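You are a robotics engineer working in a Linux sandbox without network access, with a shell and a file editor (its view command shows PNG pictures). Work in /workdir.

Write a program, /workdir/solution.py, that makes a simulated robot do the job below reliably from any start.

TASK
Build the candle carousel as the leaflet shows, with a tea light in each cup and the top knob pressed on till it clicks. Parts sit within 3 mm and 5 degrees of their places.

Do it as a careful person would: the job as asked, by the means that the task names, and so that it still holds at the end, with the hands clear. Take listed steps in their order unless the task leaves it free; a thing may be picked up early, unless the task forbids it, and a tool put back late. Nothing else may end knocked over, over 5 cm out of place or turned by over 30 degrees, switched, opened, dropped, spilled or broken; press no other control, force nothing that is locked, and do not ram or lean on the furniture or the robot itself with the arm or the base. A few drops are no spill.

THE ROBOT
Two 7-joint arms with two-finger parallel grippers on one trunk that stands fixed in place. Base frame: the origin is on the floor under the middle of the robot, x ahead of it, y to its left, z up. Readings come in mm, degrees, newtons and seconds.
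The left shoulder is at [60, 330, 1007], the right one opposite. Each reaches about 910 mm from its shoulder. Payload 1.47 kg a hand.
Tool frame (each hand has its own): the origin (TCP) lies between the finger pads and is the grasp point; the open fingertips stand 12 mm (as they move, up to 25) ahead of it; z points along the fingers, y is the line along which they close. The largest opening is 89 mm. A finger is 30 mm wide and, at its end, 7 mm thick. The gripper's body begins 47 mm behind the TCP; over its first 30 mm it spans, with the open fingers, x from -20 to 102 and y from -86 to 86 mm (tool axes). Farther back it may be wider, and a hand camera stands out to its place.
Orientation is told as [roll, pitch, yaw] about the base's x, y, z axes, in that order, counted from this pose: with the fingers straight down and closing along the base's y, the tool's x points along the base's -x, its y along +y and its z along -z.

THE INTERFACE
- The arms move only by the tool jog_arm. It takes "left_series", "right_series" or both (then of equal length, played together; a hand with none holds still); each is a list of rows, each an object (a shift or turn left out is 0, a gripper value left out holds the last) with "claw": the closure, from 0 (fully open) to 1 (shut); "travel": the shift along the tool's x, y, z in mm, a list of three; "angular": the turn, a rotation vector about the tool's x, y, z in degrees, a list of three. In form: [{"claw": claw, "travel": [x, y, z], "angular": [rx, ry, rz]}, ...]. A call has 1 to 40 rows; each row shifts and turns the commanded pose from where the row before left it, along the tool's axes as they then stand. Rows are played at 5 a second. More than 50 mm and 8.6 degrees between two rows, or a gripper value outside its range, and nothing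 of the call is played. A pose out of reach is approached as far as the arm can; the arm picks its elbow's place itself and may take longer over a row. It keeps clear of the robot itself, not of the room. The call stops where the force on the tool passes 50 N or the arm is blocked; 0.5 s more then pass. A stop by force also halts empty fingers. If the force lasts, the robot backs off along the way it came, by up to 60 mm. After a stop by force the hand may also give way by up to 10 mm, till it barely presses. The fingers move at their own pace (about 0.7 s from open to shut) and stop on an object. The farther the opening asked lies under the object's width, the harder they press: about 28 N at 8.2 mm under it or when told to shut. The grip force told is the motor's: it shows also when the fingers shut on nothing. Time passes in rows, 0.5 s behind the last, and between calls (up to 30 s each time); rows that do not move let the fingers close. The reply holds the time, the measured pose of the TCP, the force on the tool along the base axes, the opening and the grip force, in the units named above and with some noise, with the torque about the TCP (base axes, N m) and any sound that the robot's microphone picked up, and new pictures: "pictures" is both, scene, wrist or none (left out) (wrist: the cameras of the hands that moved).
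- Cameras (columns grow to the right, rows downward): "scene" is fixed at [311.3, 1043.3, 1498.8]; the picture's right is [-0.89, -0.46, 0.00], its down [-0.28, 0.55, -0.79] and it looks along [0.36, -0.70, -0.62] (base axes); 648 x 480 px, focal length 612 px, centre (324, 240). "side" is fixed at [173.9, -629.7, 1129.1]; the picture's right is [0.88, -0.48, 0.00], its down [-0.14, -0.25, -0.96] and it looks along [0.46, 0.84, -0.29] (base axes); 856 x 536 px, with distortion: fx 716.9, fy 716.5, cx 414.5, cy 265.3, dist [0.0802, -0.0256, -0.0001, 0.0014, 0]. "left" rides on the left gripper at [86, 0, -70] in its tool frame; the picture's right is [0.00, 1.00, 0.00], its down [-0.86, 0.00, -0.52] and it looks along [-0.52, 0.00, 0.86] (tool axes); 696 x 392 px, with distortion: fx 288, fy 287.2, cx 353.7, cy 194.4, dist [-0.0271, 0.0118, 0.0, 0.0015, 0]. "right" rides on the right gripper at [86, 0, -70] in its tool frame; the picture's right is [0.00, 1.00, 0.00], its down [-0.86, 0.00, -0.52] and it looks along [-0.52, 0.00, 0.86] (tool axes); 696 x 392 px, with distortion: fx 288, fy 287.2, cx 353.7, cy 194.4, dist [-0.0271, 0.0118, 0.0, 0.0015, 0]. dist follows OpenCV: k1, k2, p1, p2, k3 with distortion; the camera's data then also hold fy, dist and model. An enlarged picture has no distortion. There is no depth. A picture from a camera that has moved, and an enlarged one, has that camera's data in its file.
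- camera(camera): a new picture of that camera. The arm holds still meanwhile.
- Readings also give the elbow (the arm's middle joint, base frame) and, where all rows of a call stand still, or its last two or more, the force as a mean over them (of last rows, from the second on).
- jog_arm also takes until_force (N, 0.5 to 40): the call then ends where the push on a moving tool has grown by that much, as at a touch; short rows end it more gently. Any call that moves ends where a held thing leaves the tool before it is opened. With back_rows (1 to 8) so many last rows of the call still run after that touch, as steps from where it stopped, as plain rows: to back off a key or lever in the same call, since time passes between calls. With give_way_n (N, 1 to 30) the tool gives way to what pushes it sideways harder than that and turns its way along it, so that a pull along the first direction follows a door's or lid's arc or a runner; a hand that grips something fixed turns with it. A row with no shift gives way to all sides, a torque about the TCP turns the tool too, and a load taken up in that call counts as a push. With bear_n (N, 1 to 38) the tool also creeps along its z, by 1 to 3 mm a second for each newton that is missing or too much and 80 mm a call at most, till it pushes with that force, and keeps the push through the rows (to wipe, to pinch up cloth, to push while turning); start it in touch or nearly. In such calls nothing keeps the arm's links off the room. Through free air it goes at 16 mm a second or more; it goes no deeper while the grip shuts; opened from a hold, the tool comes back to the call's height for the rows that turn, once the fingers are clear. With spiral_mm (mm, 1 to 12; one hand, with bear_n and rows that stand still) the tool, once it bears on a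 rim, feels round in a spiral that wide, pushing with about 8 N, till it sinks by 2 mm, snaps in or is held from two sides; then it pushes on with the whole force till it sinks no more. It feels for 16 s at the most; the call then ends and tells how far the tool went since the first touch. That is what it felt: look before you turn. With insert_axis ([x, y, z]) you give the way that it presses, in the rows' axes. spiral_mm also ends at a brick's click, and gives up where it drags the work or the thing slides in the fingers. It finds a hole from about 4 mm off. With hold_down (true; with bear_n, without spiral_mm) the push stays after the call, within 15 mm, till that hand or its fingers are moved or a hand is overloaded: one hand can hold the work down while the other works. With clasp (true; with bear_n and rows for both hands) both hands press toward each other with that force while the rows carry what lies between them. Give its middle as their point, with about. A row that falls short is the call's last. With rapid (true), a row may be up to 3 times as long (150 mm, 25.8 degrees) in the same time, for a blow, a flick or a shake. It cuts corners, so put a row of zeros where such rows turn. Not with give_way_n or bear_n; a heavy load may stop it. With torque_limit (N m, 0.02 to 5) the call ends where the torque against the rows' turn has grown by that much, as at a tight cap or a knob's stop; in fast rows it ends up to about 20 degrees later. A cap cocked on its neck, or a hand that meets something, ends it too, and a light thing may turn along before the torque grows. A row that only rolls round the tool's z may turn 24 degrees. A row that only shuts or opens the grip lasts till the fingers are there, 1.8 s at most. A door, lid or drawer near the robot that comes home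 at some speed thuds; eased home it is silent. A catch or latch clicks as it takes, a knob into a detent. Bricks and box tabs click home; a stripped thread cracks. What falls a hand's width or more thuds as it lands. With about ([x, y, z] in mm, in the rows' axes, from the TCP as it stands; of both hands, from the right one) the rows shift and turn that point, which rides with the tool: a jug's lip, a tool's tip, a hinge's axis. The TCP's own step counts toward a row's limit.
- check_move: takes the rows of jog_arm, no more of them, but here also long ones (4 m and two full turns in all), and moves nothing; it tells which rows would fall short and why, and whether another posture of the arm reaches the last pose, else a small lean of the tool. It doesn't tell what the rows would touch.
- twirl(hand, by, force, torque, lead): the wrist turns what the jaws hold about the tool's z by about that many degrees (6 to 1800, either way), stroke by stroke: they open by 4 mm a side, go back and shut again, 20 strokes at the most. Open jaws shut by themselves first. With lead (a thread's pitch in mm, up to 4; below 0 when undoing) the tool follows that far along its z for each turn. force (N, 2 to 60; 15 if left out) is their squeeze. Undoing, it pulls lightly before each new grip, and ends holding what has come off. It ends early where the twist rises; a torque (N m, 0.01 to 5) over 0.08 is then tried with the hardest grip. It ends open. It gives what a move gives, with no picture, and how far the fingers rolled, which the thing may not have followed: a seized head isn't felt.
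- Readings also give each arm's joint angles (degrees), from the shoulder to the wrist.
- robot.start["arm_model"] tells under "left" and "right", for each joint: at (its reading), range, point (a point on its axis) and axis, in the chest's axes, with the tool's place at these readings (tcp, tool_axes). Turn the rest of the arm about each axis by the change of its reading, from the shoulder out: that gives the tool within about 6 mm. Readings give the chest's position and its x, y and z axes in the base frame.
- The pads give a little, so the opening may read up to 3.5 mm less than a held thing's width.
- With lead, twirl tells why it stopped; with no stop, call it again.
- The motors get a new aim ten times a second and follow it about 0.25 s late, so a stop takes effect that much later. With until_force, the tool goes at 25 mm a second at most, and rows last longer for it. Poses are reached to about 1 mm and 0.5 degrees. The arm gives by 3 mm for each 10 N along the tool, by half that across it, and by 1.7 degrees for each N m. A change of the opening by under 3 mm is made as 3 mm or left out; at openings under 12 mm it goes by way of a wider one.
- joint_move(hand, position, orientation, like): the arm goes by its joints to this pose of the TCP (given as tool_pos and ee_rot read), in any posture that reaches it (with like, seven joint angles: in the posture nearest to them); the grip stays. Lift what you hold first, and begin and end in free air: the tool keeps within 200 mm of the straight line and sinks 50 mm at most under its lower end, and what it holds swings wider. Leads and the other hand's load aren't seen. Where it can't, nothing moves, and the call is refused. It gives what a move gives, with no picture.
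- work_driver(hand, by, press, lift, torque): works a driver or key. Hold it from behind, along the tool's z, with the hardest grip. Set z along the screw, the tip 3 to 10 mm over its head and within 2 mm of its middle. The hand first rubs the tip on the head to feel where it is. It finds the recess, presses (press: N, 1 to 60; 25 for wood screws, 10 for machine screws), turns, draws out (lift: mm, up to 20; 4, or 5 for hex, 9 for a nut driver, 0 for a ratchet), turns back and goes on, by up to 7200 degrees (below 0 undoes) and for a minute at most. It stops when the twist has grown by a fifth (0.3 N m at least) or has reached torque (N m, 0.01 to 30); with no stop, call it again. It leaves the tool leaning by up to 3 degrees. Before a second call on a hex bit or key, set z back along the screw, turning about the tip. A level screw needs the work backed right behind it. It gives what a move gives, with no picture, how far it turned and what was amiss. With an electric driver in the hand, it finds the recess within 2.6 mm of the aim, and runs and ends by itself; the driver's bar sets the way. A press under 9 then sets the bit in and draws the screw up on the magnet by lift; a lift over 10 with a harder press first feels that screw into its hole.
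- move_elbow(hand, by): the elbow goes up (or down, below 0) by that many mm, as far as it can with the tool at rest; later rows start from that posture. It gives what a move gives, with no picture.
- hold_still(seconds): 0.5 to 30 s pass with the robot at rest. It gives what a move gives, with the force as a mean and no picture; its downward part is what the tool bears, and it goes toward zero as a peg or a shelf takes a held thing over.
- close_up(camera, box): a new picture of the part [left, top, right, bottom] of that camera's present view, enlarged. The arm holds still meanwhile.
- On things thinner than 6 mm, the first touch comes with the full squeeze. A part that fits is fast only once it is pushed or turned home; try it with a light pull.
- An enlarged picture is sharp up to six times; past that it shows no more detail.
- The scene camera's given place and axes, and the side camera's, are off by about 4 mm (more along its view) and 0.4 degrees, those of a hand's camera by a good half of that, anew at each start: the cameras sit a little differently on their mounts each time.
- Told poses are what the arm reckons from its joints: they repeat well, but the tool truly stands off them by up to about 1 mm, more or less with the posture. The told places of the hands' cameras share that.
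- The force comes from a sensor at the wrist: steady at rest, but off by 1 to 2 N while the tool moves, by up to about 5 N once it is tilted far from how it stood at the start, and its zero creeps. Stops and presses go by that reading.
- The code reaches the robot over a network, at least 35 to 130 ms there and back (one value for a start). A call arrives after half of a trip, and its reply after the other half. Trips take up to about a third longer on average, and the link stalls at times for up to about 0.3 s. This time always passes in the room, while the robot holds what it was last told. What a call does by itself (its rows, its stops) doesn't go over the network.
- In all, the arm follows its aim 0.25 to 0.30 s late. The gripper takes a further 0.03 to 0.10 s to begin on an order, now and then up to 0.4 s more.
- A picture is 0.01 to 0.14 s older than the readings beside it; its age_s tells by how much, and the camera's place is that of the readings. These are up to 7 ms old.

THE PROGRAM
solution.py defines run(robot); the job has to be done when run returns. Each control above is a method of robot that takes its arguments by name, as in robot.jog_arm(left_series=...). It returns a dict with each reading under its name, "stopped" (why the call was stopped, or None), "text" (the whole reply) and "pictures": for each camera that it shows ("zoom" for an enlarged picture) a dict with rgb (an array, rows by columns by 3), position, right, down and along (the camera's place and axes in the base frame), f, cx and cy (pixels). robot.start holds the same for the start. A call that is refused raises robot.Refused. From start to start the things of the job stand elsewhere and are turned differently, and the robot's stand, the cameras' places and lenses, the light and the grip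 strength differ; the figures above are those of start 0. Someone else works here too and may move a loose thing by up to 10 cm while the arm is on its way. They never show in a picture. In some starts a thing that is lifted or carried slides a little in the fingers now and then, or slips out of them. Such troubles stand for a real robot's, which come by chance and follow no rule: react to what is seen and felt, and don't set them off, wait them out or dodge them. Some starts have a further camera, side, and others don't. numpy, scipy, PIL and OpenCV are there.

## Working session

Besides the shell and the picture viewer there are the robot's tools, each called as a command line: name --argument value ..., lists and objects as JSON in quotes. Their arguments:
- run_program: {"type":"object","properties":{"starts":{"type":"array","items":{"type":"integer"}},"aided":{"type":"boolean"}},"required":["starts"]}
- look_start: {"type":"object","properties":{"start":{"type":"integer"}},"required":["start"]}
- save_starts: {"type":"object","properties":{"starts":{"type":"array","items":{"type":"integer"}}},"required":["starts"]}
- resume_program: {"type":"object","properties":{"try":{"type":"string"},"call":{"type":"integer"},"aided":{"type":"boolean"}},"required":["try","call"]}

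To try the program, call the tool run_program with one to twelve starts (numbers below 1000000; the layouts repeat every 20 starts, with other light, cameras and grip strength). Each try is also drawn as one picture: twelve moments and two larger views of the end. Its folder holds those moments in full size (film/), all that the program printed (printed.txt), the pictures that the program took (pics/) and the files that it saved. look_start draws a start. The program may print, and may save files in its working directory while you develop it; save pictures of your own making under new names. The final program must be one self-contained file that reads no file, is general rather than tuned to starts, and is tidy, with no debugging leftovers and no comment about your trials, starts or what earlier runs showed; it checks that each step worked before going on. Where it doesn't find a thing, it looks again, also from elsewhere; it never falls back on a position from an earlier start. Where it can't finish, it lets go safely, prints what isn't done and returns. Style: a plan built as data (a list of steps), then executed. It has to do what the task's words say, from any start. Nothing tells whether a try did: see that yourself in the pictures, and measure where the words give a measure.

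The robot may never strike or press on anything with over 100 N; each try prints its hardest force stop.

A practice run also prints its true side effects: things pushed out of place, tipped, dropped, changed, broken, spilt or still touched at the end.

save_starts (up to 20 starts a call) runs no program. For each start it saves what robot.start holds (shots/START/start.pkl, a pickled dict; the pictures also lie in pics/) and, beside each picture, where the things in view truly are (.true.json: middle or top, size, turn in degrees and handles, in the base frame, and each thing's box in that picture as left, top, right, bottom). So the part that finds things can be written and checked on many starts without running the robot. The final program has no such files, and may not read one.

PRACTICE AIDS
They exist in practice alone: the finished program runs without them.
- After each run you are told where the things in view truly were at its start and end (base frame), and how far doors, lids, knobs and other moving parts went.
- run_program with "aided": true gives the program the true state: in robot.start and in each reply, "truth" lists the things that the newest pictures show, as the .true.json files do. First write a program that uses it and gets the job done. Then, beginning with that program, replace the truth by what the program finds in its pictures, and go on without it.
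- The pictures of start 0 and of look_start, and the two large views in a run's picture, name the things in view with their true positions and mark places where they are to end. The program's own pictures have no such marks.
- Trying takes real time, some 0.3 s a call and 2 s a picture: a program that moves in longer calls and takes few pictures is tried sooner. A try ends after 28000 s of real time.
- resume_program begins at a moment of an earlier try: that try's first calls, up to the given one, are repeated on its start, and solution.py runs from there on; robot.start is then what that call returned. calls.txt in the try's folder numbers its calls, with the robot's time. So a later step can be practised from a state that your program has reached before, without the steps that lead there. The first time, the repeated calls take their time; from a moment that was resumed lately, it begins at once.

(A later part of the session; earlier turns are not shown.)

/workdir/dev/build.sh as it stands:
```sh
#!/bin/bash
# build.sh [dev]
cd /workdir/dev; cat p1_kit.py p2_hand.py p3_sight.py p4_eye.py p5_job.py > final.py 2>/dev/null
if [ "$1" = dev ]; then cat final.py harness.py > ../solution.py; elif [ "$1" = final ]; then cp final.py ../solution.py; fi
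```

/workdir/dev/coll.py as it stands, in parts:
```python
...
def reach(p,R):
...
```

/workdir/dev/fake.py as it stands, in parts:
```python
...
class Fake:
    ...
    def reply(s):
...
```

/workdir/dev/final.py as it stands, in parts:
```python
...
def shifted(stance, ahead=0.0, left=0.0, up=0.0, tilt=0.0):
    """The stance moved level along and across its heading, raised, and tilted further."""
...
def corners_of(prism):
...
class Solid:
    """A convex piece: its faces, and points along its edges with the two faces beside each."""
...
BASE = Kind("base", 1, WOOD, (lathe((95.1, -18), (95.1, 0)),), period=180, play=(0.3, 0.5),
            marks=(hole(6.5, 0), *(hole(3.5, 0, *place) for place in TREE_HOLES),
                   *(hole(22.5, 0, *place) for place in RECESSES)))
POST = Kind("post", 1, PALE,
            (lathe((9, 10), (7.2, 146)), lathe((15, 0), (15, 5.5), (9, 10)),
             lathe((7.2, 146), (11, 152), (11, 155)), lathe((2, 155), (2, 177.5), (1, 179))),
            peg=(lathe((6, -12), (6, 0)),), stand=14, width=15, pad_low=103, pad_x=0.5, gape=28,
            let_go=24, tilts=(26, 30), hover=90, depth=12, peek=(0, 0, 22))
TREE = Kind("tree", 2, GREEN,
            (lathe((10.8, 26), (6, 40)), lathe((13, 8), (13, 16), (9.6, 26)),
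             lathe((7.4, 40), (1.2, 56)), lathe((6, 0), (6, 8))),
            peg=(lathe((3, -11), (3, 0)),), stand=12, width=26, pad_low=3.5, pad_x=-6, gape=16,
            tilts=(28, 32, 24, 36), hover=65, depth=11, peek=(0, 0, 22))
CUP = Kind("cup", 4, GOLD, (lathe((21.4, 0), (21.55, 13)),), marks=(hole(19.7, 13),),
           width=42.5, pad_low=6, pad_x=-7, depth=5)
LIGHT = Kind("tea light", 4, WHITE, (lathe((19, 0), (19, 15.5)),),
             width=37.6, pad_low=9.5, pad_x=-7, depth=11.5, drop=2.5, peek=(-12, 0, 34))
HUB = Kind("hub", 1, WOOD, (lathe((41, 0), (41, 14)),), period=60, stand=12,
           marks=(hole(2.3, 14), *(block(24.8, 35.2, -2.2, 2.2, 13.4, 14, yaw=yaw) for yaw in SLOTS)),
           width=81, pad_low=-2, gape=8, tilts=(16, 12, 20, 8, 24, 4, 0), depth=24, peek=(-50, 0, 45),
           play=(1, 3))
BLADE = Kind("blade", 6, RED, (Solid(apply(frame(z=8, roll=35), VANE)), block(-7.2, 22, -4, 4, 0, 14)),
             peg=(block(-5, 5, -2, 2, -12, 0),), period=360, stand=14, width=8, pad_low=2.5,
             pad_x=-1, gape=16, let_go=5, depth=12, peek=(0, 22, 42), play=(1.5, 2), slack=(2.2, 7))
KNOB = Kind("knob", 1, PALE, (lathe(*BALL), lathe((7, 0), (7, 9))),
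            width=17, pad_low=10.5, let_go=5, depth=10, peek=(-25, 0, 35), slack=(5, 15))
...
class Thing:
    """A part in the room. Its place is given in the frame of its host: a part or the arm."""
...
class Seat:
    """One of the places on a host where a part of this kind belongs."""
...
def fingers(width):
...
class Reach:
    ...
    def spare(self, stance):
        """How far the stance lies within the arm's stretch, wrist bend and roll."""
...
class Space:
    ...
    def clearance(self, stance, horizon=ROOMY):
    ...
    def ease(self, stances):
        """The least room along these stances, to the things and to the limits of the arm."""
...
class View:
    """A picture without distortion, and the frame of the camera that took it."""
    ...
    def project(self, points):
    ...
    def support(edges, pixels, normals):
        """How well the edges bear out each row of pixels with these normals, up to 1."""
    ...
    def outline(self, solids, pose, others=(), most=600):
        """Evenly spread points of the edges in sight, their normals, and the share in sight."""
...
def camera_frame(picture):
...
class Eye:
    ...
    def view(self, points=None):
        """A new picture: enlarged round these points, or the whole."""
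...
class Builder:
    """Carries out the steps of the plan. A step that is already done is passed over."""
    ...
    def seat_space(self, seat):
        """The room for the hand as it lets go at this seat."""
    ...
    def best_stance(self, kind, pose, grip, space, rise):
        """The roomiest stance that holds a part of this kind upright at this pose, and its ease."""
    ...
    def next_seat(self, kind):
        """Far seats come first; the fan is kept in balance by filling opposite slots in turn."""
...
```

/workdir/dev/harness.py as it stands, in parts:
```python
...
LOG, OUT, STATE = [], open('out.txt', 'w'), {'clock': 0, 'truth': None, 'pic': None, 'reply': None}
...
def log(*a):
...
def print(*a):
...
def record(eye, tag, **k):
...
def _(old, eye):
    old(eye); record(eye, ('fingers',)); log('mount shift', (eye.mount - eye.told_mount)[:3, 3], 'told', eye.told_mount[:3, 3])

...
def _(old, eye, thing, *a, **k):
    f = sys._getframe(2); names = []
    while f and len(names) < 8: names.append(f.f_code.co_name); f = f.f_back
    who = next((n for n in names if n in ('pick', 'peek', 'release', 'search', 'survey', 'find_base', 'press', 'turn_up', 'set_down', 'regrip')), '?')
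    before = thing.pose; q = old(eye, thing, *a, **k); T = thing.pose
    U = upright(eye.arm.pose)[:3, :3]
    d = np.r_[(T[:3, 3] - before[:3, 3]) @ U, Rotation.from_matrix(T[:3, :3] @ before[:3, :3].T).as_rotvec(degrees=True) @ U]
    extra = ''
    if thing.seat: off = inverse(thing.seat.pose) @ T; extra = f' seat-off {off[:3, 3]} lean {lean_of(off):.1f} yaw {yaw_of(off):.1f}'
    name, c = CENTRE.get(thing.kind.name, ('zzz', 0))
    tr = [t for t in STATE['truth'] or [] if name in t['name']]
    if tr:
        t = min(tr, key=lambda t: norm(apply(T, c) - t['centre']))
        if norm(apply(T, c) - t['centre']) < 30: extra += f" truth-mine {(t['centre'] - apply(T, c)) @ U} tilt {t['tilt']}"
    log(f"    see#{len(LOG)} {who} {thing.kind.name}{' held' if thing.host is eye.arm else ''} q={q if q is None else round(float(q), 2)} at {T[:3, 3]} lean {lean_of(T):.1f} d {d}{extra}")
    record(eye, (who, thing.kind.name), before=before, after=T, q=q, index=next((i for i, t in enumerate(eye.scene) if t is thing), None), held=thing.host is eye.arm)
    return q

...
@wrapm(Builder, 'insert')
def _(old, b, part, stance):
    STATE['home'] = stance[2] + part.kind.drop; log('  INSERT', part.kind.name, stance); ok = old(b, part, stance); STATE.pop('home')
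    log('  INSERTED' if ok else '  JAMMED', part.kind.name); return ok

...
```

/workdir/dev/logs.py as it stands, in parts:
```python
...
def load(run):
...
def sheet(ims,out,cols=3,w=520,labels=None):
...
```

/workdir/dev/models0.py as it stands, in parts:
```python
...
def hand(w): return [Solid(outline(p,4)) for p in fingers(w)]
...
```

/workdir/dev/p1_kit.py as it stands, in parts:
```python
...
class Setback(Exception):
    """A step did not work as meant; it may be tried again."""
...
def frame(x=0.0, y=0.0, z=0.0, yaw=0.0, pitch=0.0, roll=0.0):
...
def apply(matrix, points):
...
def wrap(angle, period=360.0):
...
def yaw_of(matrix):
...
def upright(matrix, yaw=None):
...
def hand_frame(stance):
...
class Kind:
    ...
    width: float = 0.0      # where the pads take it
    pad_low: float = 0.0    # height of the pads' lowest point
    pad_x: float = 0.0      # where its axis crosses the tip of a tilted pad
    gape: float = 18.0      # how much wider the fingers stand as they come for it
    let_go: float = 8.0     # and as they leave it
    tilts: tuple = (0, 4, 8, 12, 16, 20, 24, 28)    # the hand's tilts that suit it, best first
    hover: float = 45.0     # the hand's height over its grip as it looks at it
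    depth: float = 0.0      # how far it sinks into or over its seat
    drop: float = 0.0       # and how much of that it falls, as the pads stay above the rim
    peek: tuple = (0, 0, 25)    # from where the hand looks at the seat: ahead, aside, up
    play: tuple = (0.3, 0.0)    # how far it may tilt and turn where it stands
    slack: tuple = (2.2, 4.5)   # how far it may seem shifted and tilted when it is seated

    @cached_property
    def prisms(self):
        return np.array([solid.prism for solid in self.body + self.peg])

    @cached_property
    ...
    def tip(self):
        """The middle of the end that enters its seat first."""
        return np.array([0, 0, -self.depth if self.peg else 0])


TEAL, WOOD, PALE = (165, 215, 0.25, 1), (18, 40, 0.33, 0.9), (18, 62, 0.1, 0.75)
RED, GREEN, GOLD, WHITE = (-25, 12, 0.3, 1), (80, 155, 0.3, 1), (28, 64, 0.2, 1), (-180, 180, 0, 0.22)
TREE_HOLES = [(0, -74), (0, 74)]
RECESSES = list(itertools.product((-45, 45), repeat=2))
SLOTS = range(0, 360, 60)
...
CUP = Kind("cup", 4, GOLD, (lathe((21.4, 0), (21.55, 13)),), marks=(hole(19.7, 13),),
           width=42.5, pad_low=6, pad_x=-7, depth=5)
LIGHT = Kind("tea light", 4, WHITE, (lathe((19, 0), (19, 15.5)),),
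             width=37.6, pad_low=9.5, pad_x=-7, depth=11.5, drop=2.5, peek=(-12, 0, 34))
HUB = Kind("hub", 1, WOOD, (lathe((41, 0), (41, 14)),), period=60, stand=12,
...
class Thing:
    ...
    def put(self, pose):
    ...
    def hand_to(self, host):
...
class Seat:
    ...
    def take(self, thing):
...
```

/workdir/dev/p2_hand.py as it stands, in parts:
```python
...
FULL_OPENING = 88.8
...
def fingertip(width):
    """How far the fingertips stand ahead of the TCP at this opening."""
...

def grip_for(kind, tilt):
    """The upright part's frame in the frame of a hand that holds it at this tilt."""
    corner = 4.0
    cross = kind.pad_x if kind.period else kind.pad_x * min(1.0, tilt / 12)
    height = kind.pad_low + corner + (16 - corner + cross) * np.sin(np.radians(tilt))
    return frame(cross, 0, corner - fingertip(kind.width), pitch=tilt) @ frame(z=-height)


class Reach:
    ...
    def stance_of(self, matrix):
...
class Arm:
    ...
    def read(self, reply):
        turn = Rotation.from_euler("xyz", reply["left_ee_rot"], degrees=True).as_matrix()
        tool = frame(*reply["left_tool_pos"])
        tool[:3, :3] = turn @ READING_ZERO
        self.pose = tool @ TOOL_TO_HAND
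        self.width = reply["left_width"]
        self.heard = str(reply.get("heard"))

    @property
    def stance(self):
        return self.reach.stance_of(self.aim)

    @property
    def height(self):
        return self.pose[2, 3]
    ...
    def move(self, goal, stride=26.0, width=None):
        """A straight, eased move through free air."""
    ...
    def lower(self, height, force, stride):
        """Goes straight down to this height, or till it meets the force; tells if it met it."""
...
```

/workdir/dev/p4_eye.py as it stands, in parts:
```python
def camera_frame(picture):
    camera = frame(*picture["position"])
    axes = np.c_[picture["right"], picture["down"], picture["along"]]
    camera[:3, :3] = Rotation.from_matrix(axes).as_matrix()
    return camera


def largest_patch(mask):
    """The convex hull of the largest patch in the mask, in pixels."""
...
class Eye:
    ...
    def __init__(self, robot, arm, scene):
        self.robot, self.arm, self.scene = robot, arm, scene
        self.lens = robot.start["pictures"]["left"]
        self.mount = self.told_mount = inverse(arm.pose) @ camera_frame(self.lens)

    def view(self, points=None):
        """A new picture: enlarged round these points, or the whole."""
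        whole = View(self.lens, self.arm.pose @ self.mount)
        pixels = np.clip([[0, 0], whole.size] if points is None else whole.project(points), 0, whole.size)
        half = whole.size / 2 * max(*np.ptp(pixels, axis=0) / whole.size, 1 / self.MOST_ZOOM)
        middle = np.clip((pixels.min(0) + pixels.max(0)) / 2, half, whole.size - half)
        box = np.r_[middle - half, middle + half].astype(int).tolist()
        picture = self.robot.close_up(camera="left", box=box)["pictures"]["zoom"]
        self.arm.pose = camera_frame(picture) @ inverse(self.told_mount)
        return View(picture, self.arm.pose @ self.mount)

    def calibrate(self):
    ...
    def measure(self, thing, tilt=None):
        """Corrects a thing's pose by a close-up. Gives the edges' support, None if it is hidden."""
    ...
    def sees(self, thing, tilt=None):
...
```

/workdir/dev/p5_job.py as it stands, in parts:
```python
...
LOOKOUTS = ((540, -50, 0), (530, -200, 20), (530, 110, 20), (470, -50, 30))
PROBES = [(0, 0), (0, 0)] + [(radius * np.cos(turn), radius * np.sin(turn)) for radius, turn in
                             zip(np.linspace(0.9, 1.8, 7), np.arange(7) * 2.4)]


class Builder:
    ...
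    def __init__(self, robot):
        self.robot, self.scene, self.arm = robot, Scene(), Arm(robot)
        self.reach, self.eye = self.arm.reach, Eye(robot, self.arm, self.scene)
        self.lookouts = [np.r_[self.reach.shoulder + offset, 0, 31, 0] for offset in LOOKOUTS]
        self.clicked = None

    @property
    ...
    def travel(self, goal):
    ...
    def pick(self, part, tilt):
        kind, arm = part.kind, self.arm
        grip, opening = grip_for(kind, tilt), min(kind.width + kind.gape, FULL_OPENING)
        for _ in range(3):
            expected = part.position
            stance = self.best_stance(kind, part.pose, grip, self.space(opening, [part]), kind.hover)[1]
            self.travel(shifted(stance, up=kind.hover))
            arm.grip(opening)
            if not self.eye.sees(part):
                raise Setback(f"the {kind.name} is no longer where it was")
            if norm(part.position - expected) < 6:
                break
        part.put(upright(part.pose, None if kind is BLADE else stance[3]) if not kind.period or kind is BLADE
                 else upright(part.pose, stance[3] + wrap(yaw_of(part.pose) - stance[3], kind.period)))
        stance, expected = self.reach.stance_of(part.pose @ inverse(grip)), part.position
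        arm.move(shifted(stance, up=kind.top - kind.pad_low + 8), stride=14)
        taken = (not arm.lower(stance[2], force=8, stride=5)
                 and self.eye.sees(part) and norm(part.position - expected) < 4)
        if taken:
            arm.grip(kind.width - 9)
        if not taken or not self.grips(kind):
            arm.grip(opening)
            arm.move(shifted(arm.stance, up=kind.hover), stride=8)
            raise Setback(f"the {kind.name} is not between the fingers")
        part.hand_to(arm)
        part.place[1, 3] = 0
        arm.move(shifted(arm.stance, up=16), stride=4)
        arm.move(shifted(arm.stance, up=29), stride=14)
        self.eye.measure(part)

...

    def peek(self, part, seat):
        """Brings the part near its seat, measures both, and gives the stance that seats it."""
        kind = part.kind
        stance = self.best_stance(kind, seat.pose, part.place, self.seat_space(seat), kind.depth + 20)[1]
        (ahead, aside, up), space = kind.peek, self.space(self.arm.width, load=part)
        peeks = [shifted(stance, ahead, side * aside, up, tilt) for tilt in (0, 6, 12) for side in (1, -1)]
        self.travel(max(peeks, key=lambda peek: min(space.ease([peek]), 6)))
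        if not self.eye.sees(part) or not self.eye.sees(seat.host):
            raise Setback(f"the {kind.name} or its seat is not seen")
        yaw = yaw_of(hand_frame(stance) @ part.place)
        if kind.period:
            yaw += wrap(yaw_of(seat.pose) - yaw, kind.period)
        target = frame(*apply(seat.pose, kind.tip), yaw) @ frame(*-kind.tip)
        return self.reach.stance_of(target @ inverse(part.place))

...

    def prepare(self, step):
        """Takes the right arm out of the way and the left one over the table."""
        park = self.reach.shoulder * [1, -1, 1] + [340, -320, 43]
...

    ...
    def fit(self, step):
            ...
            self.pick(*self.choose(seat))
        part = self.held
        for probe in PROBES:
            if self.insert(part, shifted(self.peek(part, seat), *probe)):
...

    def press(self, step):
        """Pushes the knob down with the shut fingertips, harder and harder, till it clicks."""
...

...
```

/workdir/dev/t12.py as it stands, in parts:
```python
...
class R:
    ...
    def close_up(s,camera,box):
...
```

run_program --starts '[20,22]' --aided true

```text
start 20: the program ran to its end; ended at 77 s after 78 calls; force stops 0; side effects: none; picture: runs/016_start20/film.png
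truly, at the start (base frame, mm): carousel post middle [795.0, 95.0, 823.0], turned -90.0 degrees; wooden tree middle [795.0, 17.0, 760.0], turned -90.0 degrees; wooden tree middle [795.0, -47.0, 760.0], turned -90.0 degrees; candle cup middle [705.0, 100.0, 732.0], turned -90.0 degrees; tea light middle [615.0, 100.0, 734.0], turned -90.0 degrees; candle cup middle [705.0, 25.0, 732.0], turned -90.0 degrees; tea light middle [615.0, 25.0, 734.0], turned -90.0 degrees; candle cup middle [705.0, -50.0, 732.0], turned -90.0 degrees; tea light middle [615.0, -50.0, 734.0], turned -90.0 degrees; candle cup middle [705.0, -125.0, 732.0], turned -90.0 degrees; tea light middle [615.0, -125.0, 734.0], turned -90.0 degrees; fan hub middle [695.0, 605.0, 745.0], turned -90.0 degrees; fan blade middle [618.0, 395.0, 742.0], turned 0.0 degrees; fan blade middle [618.0, 463.0, 742.0], turned 0.0 degrees; fan blade middle [618.0, 531.0, 742.0], turned 0.0 degrees; fan blade middle [748.0, 395.0, 742.0], turned 0.0 degrees
truly, at the end (base frame, mm): carousel post middle [795.0, 95.0, 823.0], turned -90.0 degrees; wooden tree middle [795.0, 17.0, 760.0], turned -90.0 degrees; wooden tree middle [795.0, -47.0, 760.0], turned -90.0 degrees; candle cup middle [705.0, 100.0, 732.0], turned -90.0 degrees; tea light middle [615.0, 100.0, 734.0], turned -90.0 degrees; candle cup middle [705.0, 25.0, 732.0], turned -90.0 degrees; tea light middle [615.0, 25.0, 734.0], turned -90.0 degrees; candle cup middle [705.0, -50.0, 732.0], turned -90.0 degrees; tea light middle [615.0, -50.0, 734.0], turned -90.0 degrees; candle cup middle [705.0, -125.0, 732.0], turned -90.0 degrees; tea light middle [615.0, -125.0, 734.0], turned -90.0 degrees; fan hub middle [695.0, 605.0, 745.0], turned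 -90.0 degrees; fan blade middle [618.0, 395.0, 742.0], turned 0.0 degrees; fan blade middle [618.0, 463.0, 742.0], turned 0.0 degrees; fan blade middle [618.0, 531.0, 742.0], turned 0.0 degrees; fan blade middle [748.0, 395.0, 742.0], turned 0.0 degrees
['stopped', 'text', '4.83 times; it has an f, cx and cy of its own', 'truth', 'pictures']
[690, 100, 900, 0, 20, 0] jog [-0.3  -0.2   0.45] cam [-0.24  0.77  0.43] hold [-0.4  -0.1   0.35] [-0.4  -0.1   0.35] cam [-0.14  0.72  0.37]
[690, 350, 900, 0, 20, 0] jog [-0.2  -0.47  0.2 ] cam [ 0.05  0.66 -0.08] hold [-0.1  -0.17  0.2 ] [-0.1  -0.17  0.2 ] cam [0.05 0.59 0.02]
[690, 350, 880, 0, 20, 0] jog [-0.38 -0.08  0.15] cam [ 0.06  0.53 -0.15] hold [-0.67 -0.28 -0.15] [-0.67 -0.28 -0.15] cam [ 0.03  0.55 -0.13]
[640, 250, 900, 70, 12, 0] jog [ 0.24  0.08 -0.48] cam [-0.03  0.8  -0.41] hold [-0.16 -0.02 -0.28] [-0.16 -0.02 -0.28] cam [-0.06  0.69 -0.29]
[640, 250, 880, 70, 12, 0] jog [-0.32  0.48  0.32] cam [-0.59  0.87 -0.08] hold [-0.62  0.48 -0.18] [-0.62  0.48 -0.18] cam [-0.63  0.89 -0.18]
[640, 450, 900, -70, 12, 0] jog [ 0.56 -0.4  -0.08] cam [ 0.98  0.58 -0.14] hold [ 0.46 -0.4   0.02] [ 0.46 -0.4   0.02] cam [ 0.84  0.48 -0.03]
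[640, 350, 880, 0, 28, 0] jog [ 0.16 -0.8  -0.08] cam [0.63 0.81 0.1 ] hold [ 0.26 -0.2   0.22] [ 0.26 -0.1   0.22] cam [0.74 0.77 0.3 ]
steps 0
[[ 0.01 -0.24 -0.49  0.26 -0.09 -0.34 -0.59 -0.84  0.01 -0.34 -0.19 -0.44]
 [-0.1  -0.2  -0.2   0.3   0.4   0.4   0.4   0.4   0.9   0.9  -0.1  -0.1 ]
 [ 0.22  0.22  0.22 -0.48 -0.28 -0.38 -0.38 -0.38 -0.28 -0.18 -0.18 -0.18]]
steps 1
[[-0.44 -0.44 -0.94 -0.04 -0.04 -0.04 -0.04 -0.44 -0.44 -0.44 -0.44 -0.44]
 [-0.35 -0.6   0.05  0.4   0.05 -0.2  -0.45  0.   -0.15 -0.4  -0.65 -0.9 ]
 [-0.18 -0.18 -0.28 -0.38 -0.28 -0.28 -0.28 -0.38 -0.38 -0.38 -0.38 -0.38]]
down
[[-0.54 -0.14 -0.14 -0.54 -0.44 -0.64 -0.84 -0.94 -0.64 -0.74 -0.64 -0.54 -0.44 -0.54]
 [-1.   -0.9  -0.6   0.2   0.    0.   -0.1  -0.2  -0.1   0.   -0.1  -0.2  -0.2   0.  ]
 [ 0.02 -0.58  0.02 -0.48 -0.08  0.22 -0.28  0.12 -0.68 -0.18  0.42 -0.38  0.12  0.42]]

start 22: the program ran to its end; ended at 80 s after 78 calls; force stops 0; side effects: none; picture: runs/016_start22/film.png
truly, at the start (base frame, mm): carousel post middle [795.0, 95.0, 823.0], turned -90.0 degrees; wooden tree middle [795.0, 17.0, 760.0], turned -90.0 degrees; wooden tree middle [795.0, -47.0, 760.0], turned -90.0 degrees; candle cup middle [705.0, 100.0, 732.0], turned -90.0 degrees; tea light middle [615.0, 100.0, 734.0], turned -90.0 degrees; candle cup middle [705.0, 25.0, 732.0], turned -90.0 degrees; tea light middle [615.0, 25.0, 734.0], turned -90.0 degrees; candle cup middle [705.0, -50.0, 732.0], turned -90.0 degrees; tea light middle [615.0, -50.0, 734.0], turned -90.0 degrees; candle cup middle [705.0, -125.0, 732.0], turned -90.0 degrees; tea light middle [615.0, -125.0, 734.0], turned -90.0 degrees; fan hub middle [695.0, 605.0, 745.0], turned -90.0 degrees;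 fan blade middle [618.0, 395.0, 742.0], turned 0.0 degrees; fan blade middle [618.0, 463.0, 742.0], turned 0.0 degrees; fan blade middle [618.0, 531.0, 742.0], turned 0.0 degrees; fan blade middle [748.0, 395.0, 742.0], turned 0.0 degrees
truly, at the end (base frame, mm): carousel post middle [795.0, 95.0, 823.0], turned -90.0 degrees; wooden tree middle [795.0, 17.0, 760.0], turned -90.0 degrees; wooden tree middle [795.0, -47.0, 760.0], turned -90.0 degrees; candle cup middle [705.0, 100.0, 732.0], turned -90.0 degrees; tea light middle [615.0, 100.0, 734.0], turned -90.0 degrees; candle cup middle [705.0, 25.0, 732.0], turned -90.0 degrees; tea light middle [615.0, 25.0, 734.0], turned -90.0 degrees; candle cup middle [705.0, -50.0, 732.0], turned -90.0 degrees; tea light middle [615.0, -50.0, 734.0], turned -90.0 degrees; candle cup middle [705.0, -125.0, 732.0], turned -90.0 degrees; tea light middle [615.0, -125.0, 734.0], turned -90.0 degrees; fan hub middle [695.0, 605.0, 745.0], turned -90.0 degrees; fan blade middle [618.0, 395.0, 742.0], turned 0.0 degrees; fan blade middle [618.0, 463.0, 742.0], turned 0.0 degrees; fan blade middle [618.0, 531.0, 742.0], turned 0.0 degrees; fan blade middle [748.0, 395.0, 742.0], turned 0.0 degrees
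['stopped', 'text', '4.83 times; it has an f, cx and cy of its own', 'truth', 'pictures']
[690, 100, 900, 0, 20, 0] jog [ 0.05  0.2  -0.3 ] cam [-0.3   0.64 -0.8 ] hold [ 0.05  0.1  -0.2 ] [ 0.15  0.1  -0.1 ] cam [-0.27  0.71 -0.92]
[690, 350, 900, 0, 20, 0] jog [-0.27 -0.2  -0.13] cam [-0.29  0.76 -0.89] hold [-0.17 -0.4  -0.03] [-0.17 -0.3  -0.03] cam [-0.29  0.59 -0.79]
[690, 350, 880, 0, 20, 0] jog [0.52 0.45 0.3 ] cam [-0.37  1.04 -1.12] hold [ 0.12  0.35 -0.2 ] [ 0.12  0.35 -0.2 ] cam [-0.34  0.94 -0.94]
[640, 250, 900, 70, 12, 0] jog [-0.24  0.32  0.08] cam [-0.3   0.59 -0.99] hold [-0.04  0.32 -0.12] [-0.04  0.32 -0.12] cam [-0.36  0.59 -1.08]
[640, 250, 880, 70, 12, 0] jog [-0.16 -0.08  0.4 ] cam [-0.45  0.44 -0.73] hold [-0.26 -0.08  0.  ] [-0.26 -0.08  0.  ] cam [-0.56  0.44 -0.63]
[640, 450, 900, -70, 12, 0] jog [-0.16  0.56 -0.24] cam [-0.28  1.24 -1.19] hold [-0.16  0.36 -0.34] [-0.16  0.36 -0.34] cam [-0.22  1.02 -1.19]
[640, 350, 880, 0, 28, 0] jog [ 0.    0.24 -0.56] cam [ 0.17  0.12 -0.82] hold [ 0.5  -0.46  0.24] [ 0.5  -0.56  0.24] cam [ 0.41  0.27 -0.44]
steps 0
[[ 0.25  0.   -0.25  0.3   0.05 -0.2  -0.45 -0.7   0.35  0.1  -0.15 -0.4 ]
 [-0.46 -0.46 -0.46 -0.56 -0.56 -0.56 -0.56 -0.56 -0.66 -0.66 -0.66 -0.66]
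 [ 0.24  0.24  0.24 -0.06  0.04  0.04  0.04  0.04  0.04  0.14  0.14  0.14]]
steps 1
[[-0.7  -0.7  -0.7  -0.7  -0.7  -0.2  -0.2  -0.2  -0.2  -0.2  -0.1  -0.1 ]
 [-0.11 -0.36 -0.61 -0.86 -1.11 -0.36 -0.61 -0.86 -1.11 -1.36 -0.71 -1.06]
 [ 0.24  0.14  0.24  0.24  0.24 -0.06 -0.06 -0.06 -0.06 -0.06  0.04  0.04]]
down
[[ 0.   -0.1  -0.1   0.    0.    0.1   0.1  -0.2  -0.1   0.   -0.2  -0.2  -0.2   0.  ]
 [-1.06 -0.96 -0.96 -1.06 -0.86 -0.76 -0.96 -0.76 -0.76 -0.86 -0.76 -0.56 -0.86 -0.76]
 [-0.56 -0.06  0.44 -0.46  0.14 -0.56  0.04  0.34 -0.46 -0.16  0.34 -0.06  0.24  0.84]]
```

```bash
cd /workdir/dev; cat > off.py <<'E'
import os; os.environ['OMP_NUM_THREADS']='1'; os.environ['OPENBLAS_NUM_THREADS']='1'
from final import *; from logs import *; import time, sys
cv2.setNumThreads(1); np.set_printoptions(precision=2, suppress=True, linewidth=170)
K={k.name:k for k in (BASE,POST,TREE,CUP,LIGHT,HUB,BLADE,KNOB)}
OFF=pickle.load(open('/workdir/dev/off.pkl','rb'))
def poses_of(e):
    T = e['things']
    def pose(i):
        name, place, host, seat = T[i]
        return place if host is None else (e['hand'] if host == 'hand' else pose(host)) @ place
    return [pose(i) for i in range(len(T))]
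def view_of(e,off=None):
    p=pic(e)
    if off is None: return View(p,e['hand']@e['mount'])
    C=camera_frame(p); C[:3,3]-=e['hand'][:3,:3]@off
    if 'dist' in p:
        A=np.array([[p['f'],0,p['cx']-.5],[0,p['fy'],p['cy']-.5],[0,0,1]]); B=A.copy(); B[1,1]=B[0,0]
        p['rgb']=cv2.undistort(p['rgb'],A,np.array(p['dist']),None,B)
    return View(p,C)
def others_of(e,i,P=None):
    P=P or poses_of(e)
    return [([Solid(corners_of(p)) for p in fingers(e['width'])],e['hand'])]+[(K[t[0]].body,P[k]) for k,t in enumerate(e['things']) if k!=i and t[0] in K]
def draw(view, solids, pose, others=(), s=2, im=None, crop=False, gamma=1):
    if im is None: im = cv2.resize((view.rgb**gamma*255).astype(np.uint8), None, fx=s, fy=s, interpolation=cv2.INTER_CUBIC)
    P, N, _ = view.outline(solids, pose, others)
    if not len(P): return im
    U = view.project(P); sup = view.support(view.edges,U[:,None], N[:,None])
    for u, q in zip((U + .5) * s - .5, sup):
        cv2.circle(im, tuple(np.round(u * 16).astype(int)), 12, (0, 0, 255) if q > .4 else (255, 0, 255), -1, cv2.LINE_AA, 4)
    if crop:
        lo = np.maximum((U.min(0) - 15) * s, 0).astype(int); hi = ((U.max(0) + 15) * s).astype(int)
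        im = im[lo[1]:hi[1], lo[0]:hi[0]]
    return im
def shown(e):
    v=view_of(e)
    if 'after' not in e: return (v.rgb*255).astype(np.uint8)
    k=K[e['tag'][1]]
    return draw(v,k.body+k.marks+(k.peg if e['held'] else ()),e['after'],others_of(e,e['index']))
def show(run,ids,cols=3,w=600,out='/tmp/a.png'):
    L=raw(run); sheet([shown(L[i]) for i in ids],out,cols=cols,w=w,labels=[f"{i} {L[i]['tag']} {L[i].get('q') and round(float(L[i]['q']),2)}" for i in ids])
class Dummy:
    start=pickle.load(open('/workdir/shots/0/start.pkl','rb'))
def builder_of(e):
    b=Builder(Dummy()); b.arm.pose=b.arm.aim=e['hand'].copy(); b.arm.width=e['width']
    b.scene[:]=[Thing(K[t[0]],t[1]) for t in e['things']]
    for t,(n,p,h,s) in zip(b.scene,e['things']):
        t.host=b.arm if h=='hand' else None if h is None else b.scene[h]
        if s is not None: t.seat=Seat(t.kind,t.host,s)
    return b
E
cat > t15.py <<'E'
from off import *
b=builder_of(raw('015_start21')[-1]); part=b.held; seat=b.next_seat(LIGHT); kind=LIGHT
print(seat.pose[:3,3]); e,stance=b.best_stance(kind, seat.pose, part.place, b.seat_space(seat), kind.depth + 20); print(e,stance)
space=b.space(b.arm.width,load=part)
for tilt in (0,6,12):
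    p=shifted(stance,-12,0,34,tilt); print(space.ease([p]),b.reach.spare(p),space.clearance(p))
print(space.clearance(b.arm.stance),b.reach.spare(b.arm.stance))
for up in (0,10,20,30,40,60): print(up,b.reach.spare(shifted(stance,up=up)),space.clearance(shifted(stance,up=up)))
E
python t15.py
```

```text
[771.4  294.76 741.02]
7.951197842841546 [772.86 294.64 775.79   5.07  -0.42   0.25]
-1.8215851575134767 19.112855679120003 -1.8215851575134767
-7.753374172653366 44.925413430635786 -7.753374172653366
-11.615976741741633 69.70113093950647 -11.615976741741633
14.0 87.03176293733236
0 9.034055370379065 -7.204488899059811
10 8.701625965598396 -1.5744452981090262
20 8.213267727032871 8.420935528096038
30 7.56933686307616 9.216863564423424
40 6.770301400628 9.614745645055606
60 4.709337358657308 11.547165638656125
```

```bash
cd /workdir/dev; python - <<'E'
s=open('p1_kit.py').read()
s=s.replace('''    drop: float = 0.0       # and how much of that it falls, as the pads stay above the rim
''','''    rim: float = -np.inf    # how far its seat's rim, which the pads stay above, stands up round it
''')
s=s.replace("width=42.5, pad_low=6, pad_x=-7, depth=5)","width=42.5, pad_low=6.5, pad_x=-7, depth=5, rim=5)")
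s=s.replace("depth=11.5, drop=2.5,","depth=11.5, rim=11.5,")
s=s.replace('''        return np.array([0, 0, -self.depth if self.peg else 0])
''','''        return np.array([0, 0, -self.depth if self.peg else 0])

    def facing(self, pose, heading):
        """Of the poses in which it looks the same, the one nearest to this heading."""
        turn = heading - yaw_of(pose)
        return pose @ frame(yaw=turn - wrap(turn, self.period) if self.period else turn)
''')
open('p1_kit.py','w').write(s)

s=open('p2_hand.py').read()
s=s.replace('''        self.heard = str(reply.get("heard"))
''','''        self.heard = str(reply.get("heard"))
        self.settled = False

    def settle(self):
        if not self.settled:
            self.read(self.robot.hold_still(seconds=0.5))
            self.settled = True
''')
s=s.replace('''def grip_for(kind, tilt):
    """The upright part's frame in the frame of a hand that holds it at this tilt."""
    corner = 4.0
    cross = kind.pad_x if kind.period else kind.pad_x * min(1.0, tilt / 12)
    height = kind.pad_low + corner + (16 - corner + cross) * np.sin(np.radians(tilt))
    return frame(cross, 0, corner - fingertip(kind.width), pitch=tilt) @ frame(z=-height)
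''','''def pad_height(kind, grip):
    """How high the pads' lowest point lies on a part with this frame in the hand."""
    corners = itertools.product((-12, 12), (-kind.width / 2, kind.width / 2), [4 - fingertip(kind.width)])
    return apply(inverse(grip), list(corners))[:, 2].min() - 4


def grip_for(kind, tilt):
    """The upright part's frame in the frame of a hand that holds it at this tilt."""
    cross = kind.pad_x if kind.period else kind.pad_x * np.clip(tilt / 12, -1, 1)
    grip = frame(cross, 0, 4 - fingertip(kind.width), pitch=tilt)
    return grip @ frame(z=pad_height(kind, grip) - kind.pad_low)
''')
open('p2_hand.py','w').write(s)

s=open('p4_eye.py').read()
s=s.replace('''def camera_frame(picture):
    camera = frame(*picture["position"])
    axes = np.c_[picture["right"], picture["down"], picture["along"]]
    camera[:3, :3] = Rotation.from_matrix(axes).as_matrix()
    return camera


''','')
s=s.replace('''        self.lens = robot.start["pictures"]["left"]
        self.mount = self.told_mount = inverse(arm.pose) @ camera_frame(self.lens)
''','''        self.lens = lens = robot.start["pictures"]["left"]
        camera = frame(*lens["position"])
        camera[:3, :3] = Rotation.from_matrix(np.c_[lens["right"], lens["down"], lens["along"]]).as_matrix()
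        self.mount = inverse(arm.pose) @ camera
''')
s=s.replace('''        whole = View(self.lens, self.arm.pose @ self.mount)
''','''        self.arm.settle()
        whole = View(self.lens, self.arm.pose @ self.mount)
''')
s=s.replace('''        picture = self.robot.close_up(camera="left", box=box)["pictures"]["zoom"]
        self.arm.pose = camera_frame(picture) @ inverse(self.told_mount)
        return View(picture, self.arm.pose @ self.mount)
''','''        return View(self.robot.close_up(camera="left", box=box)["pictures"]["zoom"], whole.camera)
''')
open('p4_eye.py','w').write(s)

s=open('p5_job.py').read()
s=s.replace('''PROBES = [(0, 0), (0, 0)] + [(radius * np.cos(turn), radius * np.sin(turn)) for radius, turn in
                             zip(np.linspace(0.9, 1.8, 7), np.arange(7) * 2.4)]
''','''PROBES = ((0, 0), (0, 0), (1, 0), (-1, 0), (0, 1), (0, -1))
''')
s=s.replace("        self.clicked = None\n","        self.taken_from = self.clicked = None\n")
a=s.index("        part.put(upright(part.pose, None if")
b=s.index("        arm.move(shifted(stance, up=kind.top - kind.pad_low + 8)")
s=s[:a]+'''        part.put(kind.facing(part.pose, stance[3]))
        stance, expected = self.reach.stance_of(upright(part.pose) @ inverse(grip)), part.position
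'''+s[b:]
s=s.replace("        part.hand_to(arm)\n","        self.taken_from = part.pose\n        part.hand_to(arm)\n")
a=s.index("    def peek(self")
b=s.index("    def prepare(self")
s=s[:a]+'''    def approach(self, part, pose, space):
        """Brings the part near this pose, to a stance from where both can be seen."""
        stance = self.best_stance(part.kind, pose, part.place, space, part.kind.depth + 20)[1]
        (ahead, aside, up), space = part.kind.peek, self.space(self.arm.width, load=part)
        peeks = [shifted(stance, share * ahead, share * side * aside, up, tilt)
                 for share in (1, 0.5, 0) for tilt in (0, 6, 12) for side in (1, -1)]
        self.travel(max(peeks, key=lambda peek: min(space.ease([peek]), 5)))
        if not self.eye.sees(part):
            raise Setback(f"the {part.kind.name} is not seen in the hand")

    def seating_stance(self, part, pose, space):
        """The stance that brings the part to this pose, upright if there is room for that."""
        kind, yaw = part.kind, yaw_of(part.kind.facing(pose, yaw_of(part.pose)))
        targets = [frame(*apply(pose, kind.tip), yaw + turn, lean) @ frame(*-kind.tip)
                   for lean in (0, -2, 2, -4, 4) for turn in ((0,) if kind.period else (0, -6, 6))]
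        stances = [self.reach.stance_of(target @ inverse(part.place)) for target in targets]
        eases = [min(space.ease([stance, shifted(stance, up=kind.depth + 10)]), 2.5) for stance in stances]
        return stances[np.argmax(eases)] if max(eases) >= 1 else None

    def insert(self, part, stance, rim):
        """Lowers the part to this stance and tells if it went in; if not, lifts it off again.

        Where the pads would meet the seat's rim, the part is left to fall the last bit."""
        kind, arm = part.kind, self.arm
        entry = shifted(stance, up=kind.depth + 3)
        arm.move(shifted(entry, up=7), stride=10)
        arm.move(entry, stride=4)
        fall = max(0, rim + 0.3 - pad_height(kind, part.place))
        for force in (5, 10):
            arm.lower(stance[2] + (fall or -force - 4), force, stride=1.5)
            if arm.height - stance[2] < fall + 1.5:
                return True
        if arm.height - stance[2] < 0.45 * kind.depth:
            return True
        arm.move(shifted(entry, up=7), stride=4)
        return False

    def let_go(self, part):
        kind, arm = part.kind, self.arm
        arm.grip(min(kind.width + kind.let_go, FULL_OPENING))
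        part.hand_to(None)
        arm.move(shifted(arm.stance, up=max(kind.top - kind.pad_low + 12, 30)), stride=10)

    def place(self, part, seat):
        """Seats the held part, feeling round for the way in. Tells if it is out of the hand."""
        kind = part.kind
        for probe in PROBES:
            self.approach(part, seat.pose, self.seat_space(seat))
            if not self.eye.sees(seat.host):
                raise Setback(f"the {seat.host.kind.name} is not seen")
            stance = self.seating_stance(part, seat.pose, self.seat_space(seat))
            if stance is not None and self.insert(part, shifted(stance, *probe), kind.rim):
                self.let_go(part)
                seat.take(part)
                self.eye.measure(seat.host)
                if self.eye.sees(part, tilt=2):
                    self.scene.settle(part)
                    if part.seat:
                        return
                raise Setback(f"the {kind.name} does not sit well")
        self.put_back(part)
        raise Setback(f"the {kind.name} does not go into its seat")

    def put_back(self, part):
        """Returns the held part to where it came from."""
        pose, space = self.taken_from, self.space(part.kind.width + part.kind.let_go)
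        for probe in PROBES:
            self.approach(part, pose, space)
            stance = self.seating_stance(part, pose, space)
            if stance is not None and self.insert(part, shifted(stance, *probe), 0):
                return self.let_go(part)

'''+s[b:]
a=s.index("        part = self.held\n        for probe")
b=s.index("    def press(self")
s=s[:a]+'''        self.place(self.held, seat)

'''+s[b:]
open('p5_job.py','w').write(s)

s=open('harness.py').read()
s=s.replace("""    old(eye); record(eye, ('fingers',)); log('mount shift', (eye.mount - eye.told_mount)[:3, 3], 'told', eye.told_mount[:3, 3])""","""    m = eye.mount; old(eye); record(eye, ('fingers',)); log('mount shift', (eye.mount - m)[:3, 3], 'told', m[:3, 3])""")
s=s.replace("('pick', 'peek', 'release', 'search',","('pick', 'approach', 'place', 'search',")
s=s.replace("""def _(old, b, part, stance):
    STATE['home'] = stance[2] + part.kind.drop; log('  INSERT', part.kind.name, stance); ok = old(b, part, stance); STATE.pop('home')""","""def _(old, b, part, stance, rim):
    STATE['home'] = stance[2]; log('  INSERT', part.kind.name, stance, 'pad', round(pad_height(part.kind, part.place), 1)); ok = old(b, part, stance, rim); STATE.pop('home')""")
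s=s.replace("before = thing.pose; q =","eye.arm.settle(); before = thing.pose; q =")
open('harness.py','w').write(s)
s=open('off.py').read()
s=s.replace("def poses_of(e):",'''def camera_frame(picture):
    camera = frame(*picture["position"]); camera[:3, :3] = Rotation.from_matrix(np.c_[picture["right"], picture["down"], picture["along"]]).as_matrix(); return camera
def poses_of(e):''')
open('off.py','w').write(s)
E
./build.sh dev; python - <<'E'
import sys; sys.path.insert(0,'/workdir/dev')
from off import *
for k,t in ((CUP,12),(TREE,28),(POST,26),(BLADE,0),(LIGHT,20)): print(k.name,grip_for(k,t)[:3,3],pad_height(k,grip_for(k,t)))
b=builder_of(raw('015_start21')[-1]); part=b.held; seat=b.next_seat(LIGHT)
b.arm.move=lambda s,**k: (print('move',s), setattr(b.arm,'aim',hand_frame(s)), setattr(b.arm,'pose',hand_frame(s)))
b.eye.sees=lambda *a,**k: True
b.approach(part,seat.pose,b.seat_space(seat)); print(b.seating_stance(part,seat.pose,b.seat_space(seat)))
E
```

```text
cup [ -9.4    0.   -30.84] 6.4999999999999964
tree [-10.84   0.   -29.92] 3.5000000000000036
post [ -48.81    0.   -122.04] 102.99999999999997
blade [ -1.     0.   -27.24] 2.5
tea light [-12.2    0.   -34.35] 9.500000000000004
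move [716.9  377.52 939.79   5.07  -0.42   0.25]
move [772.86 294.64 809.79   5.07  -0.42   0.25]
[772.86 294.64 775.79   5.07  -0.42   0.25]
```

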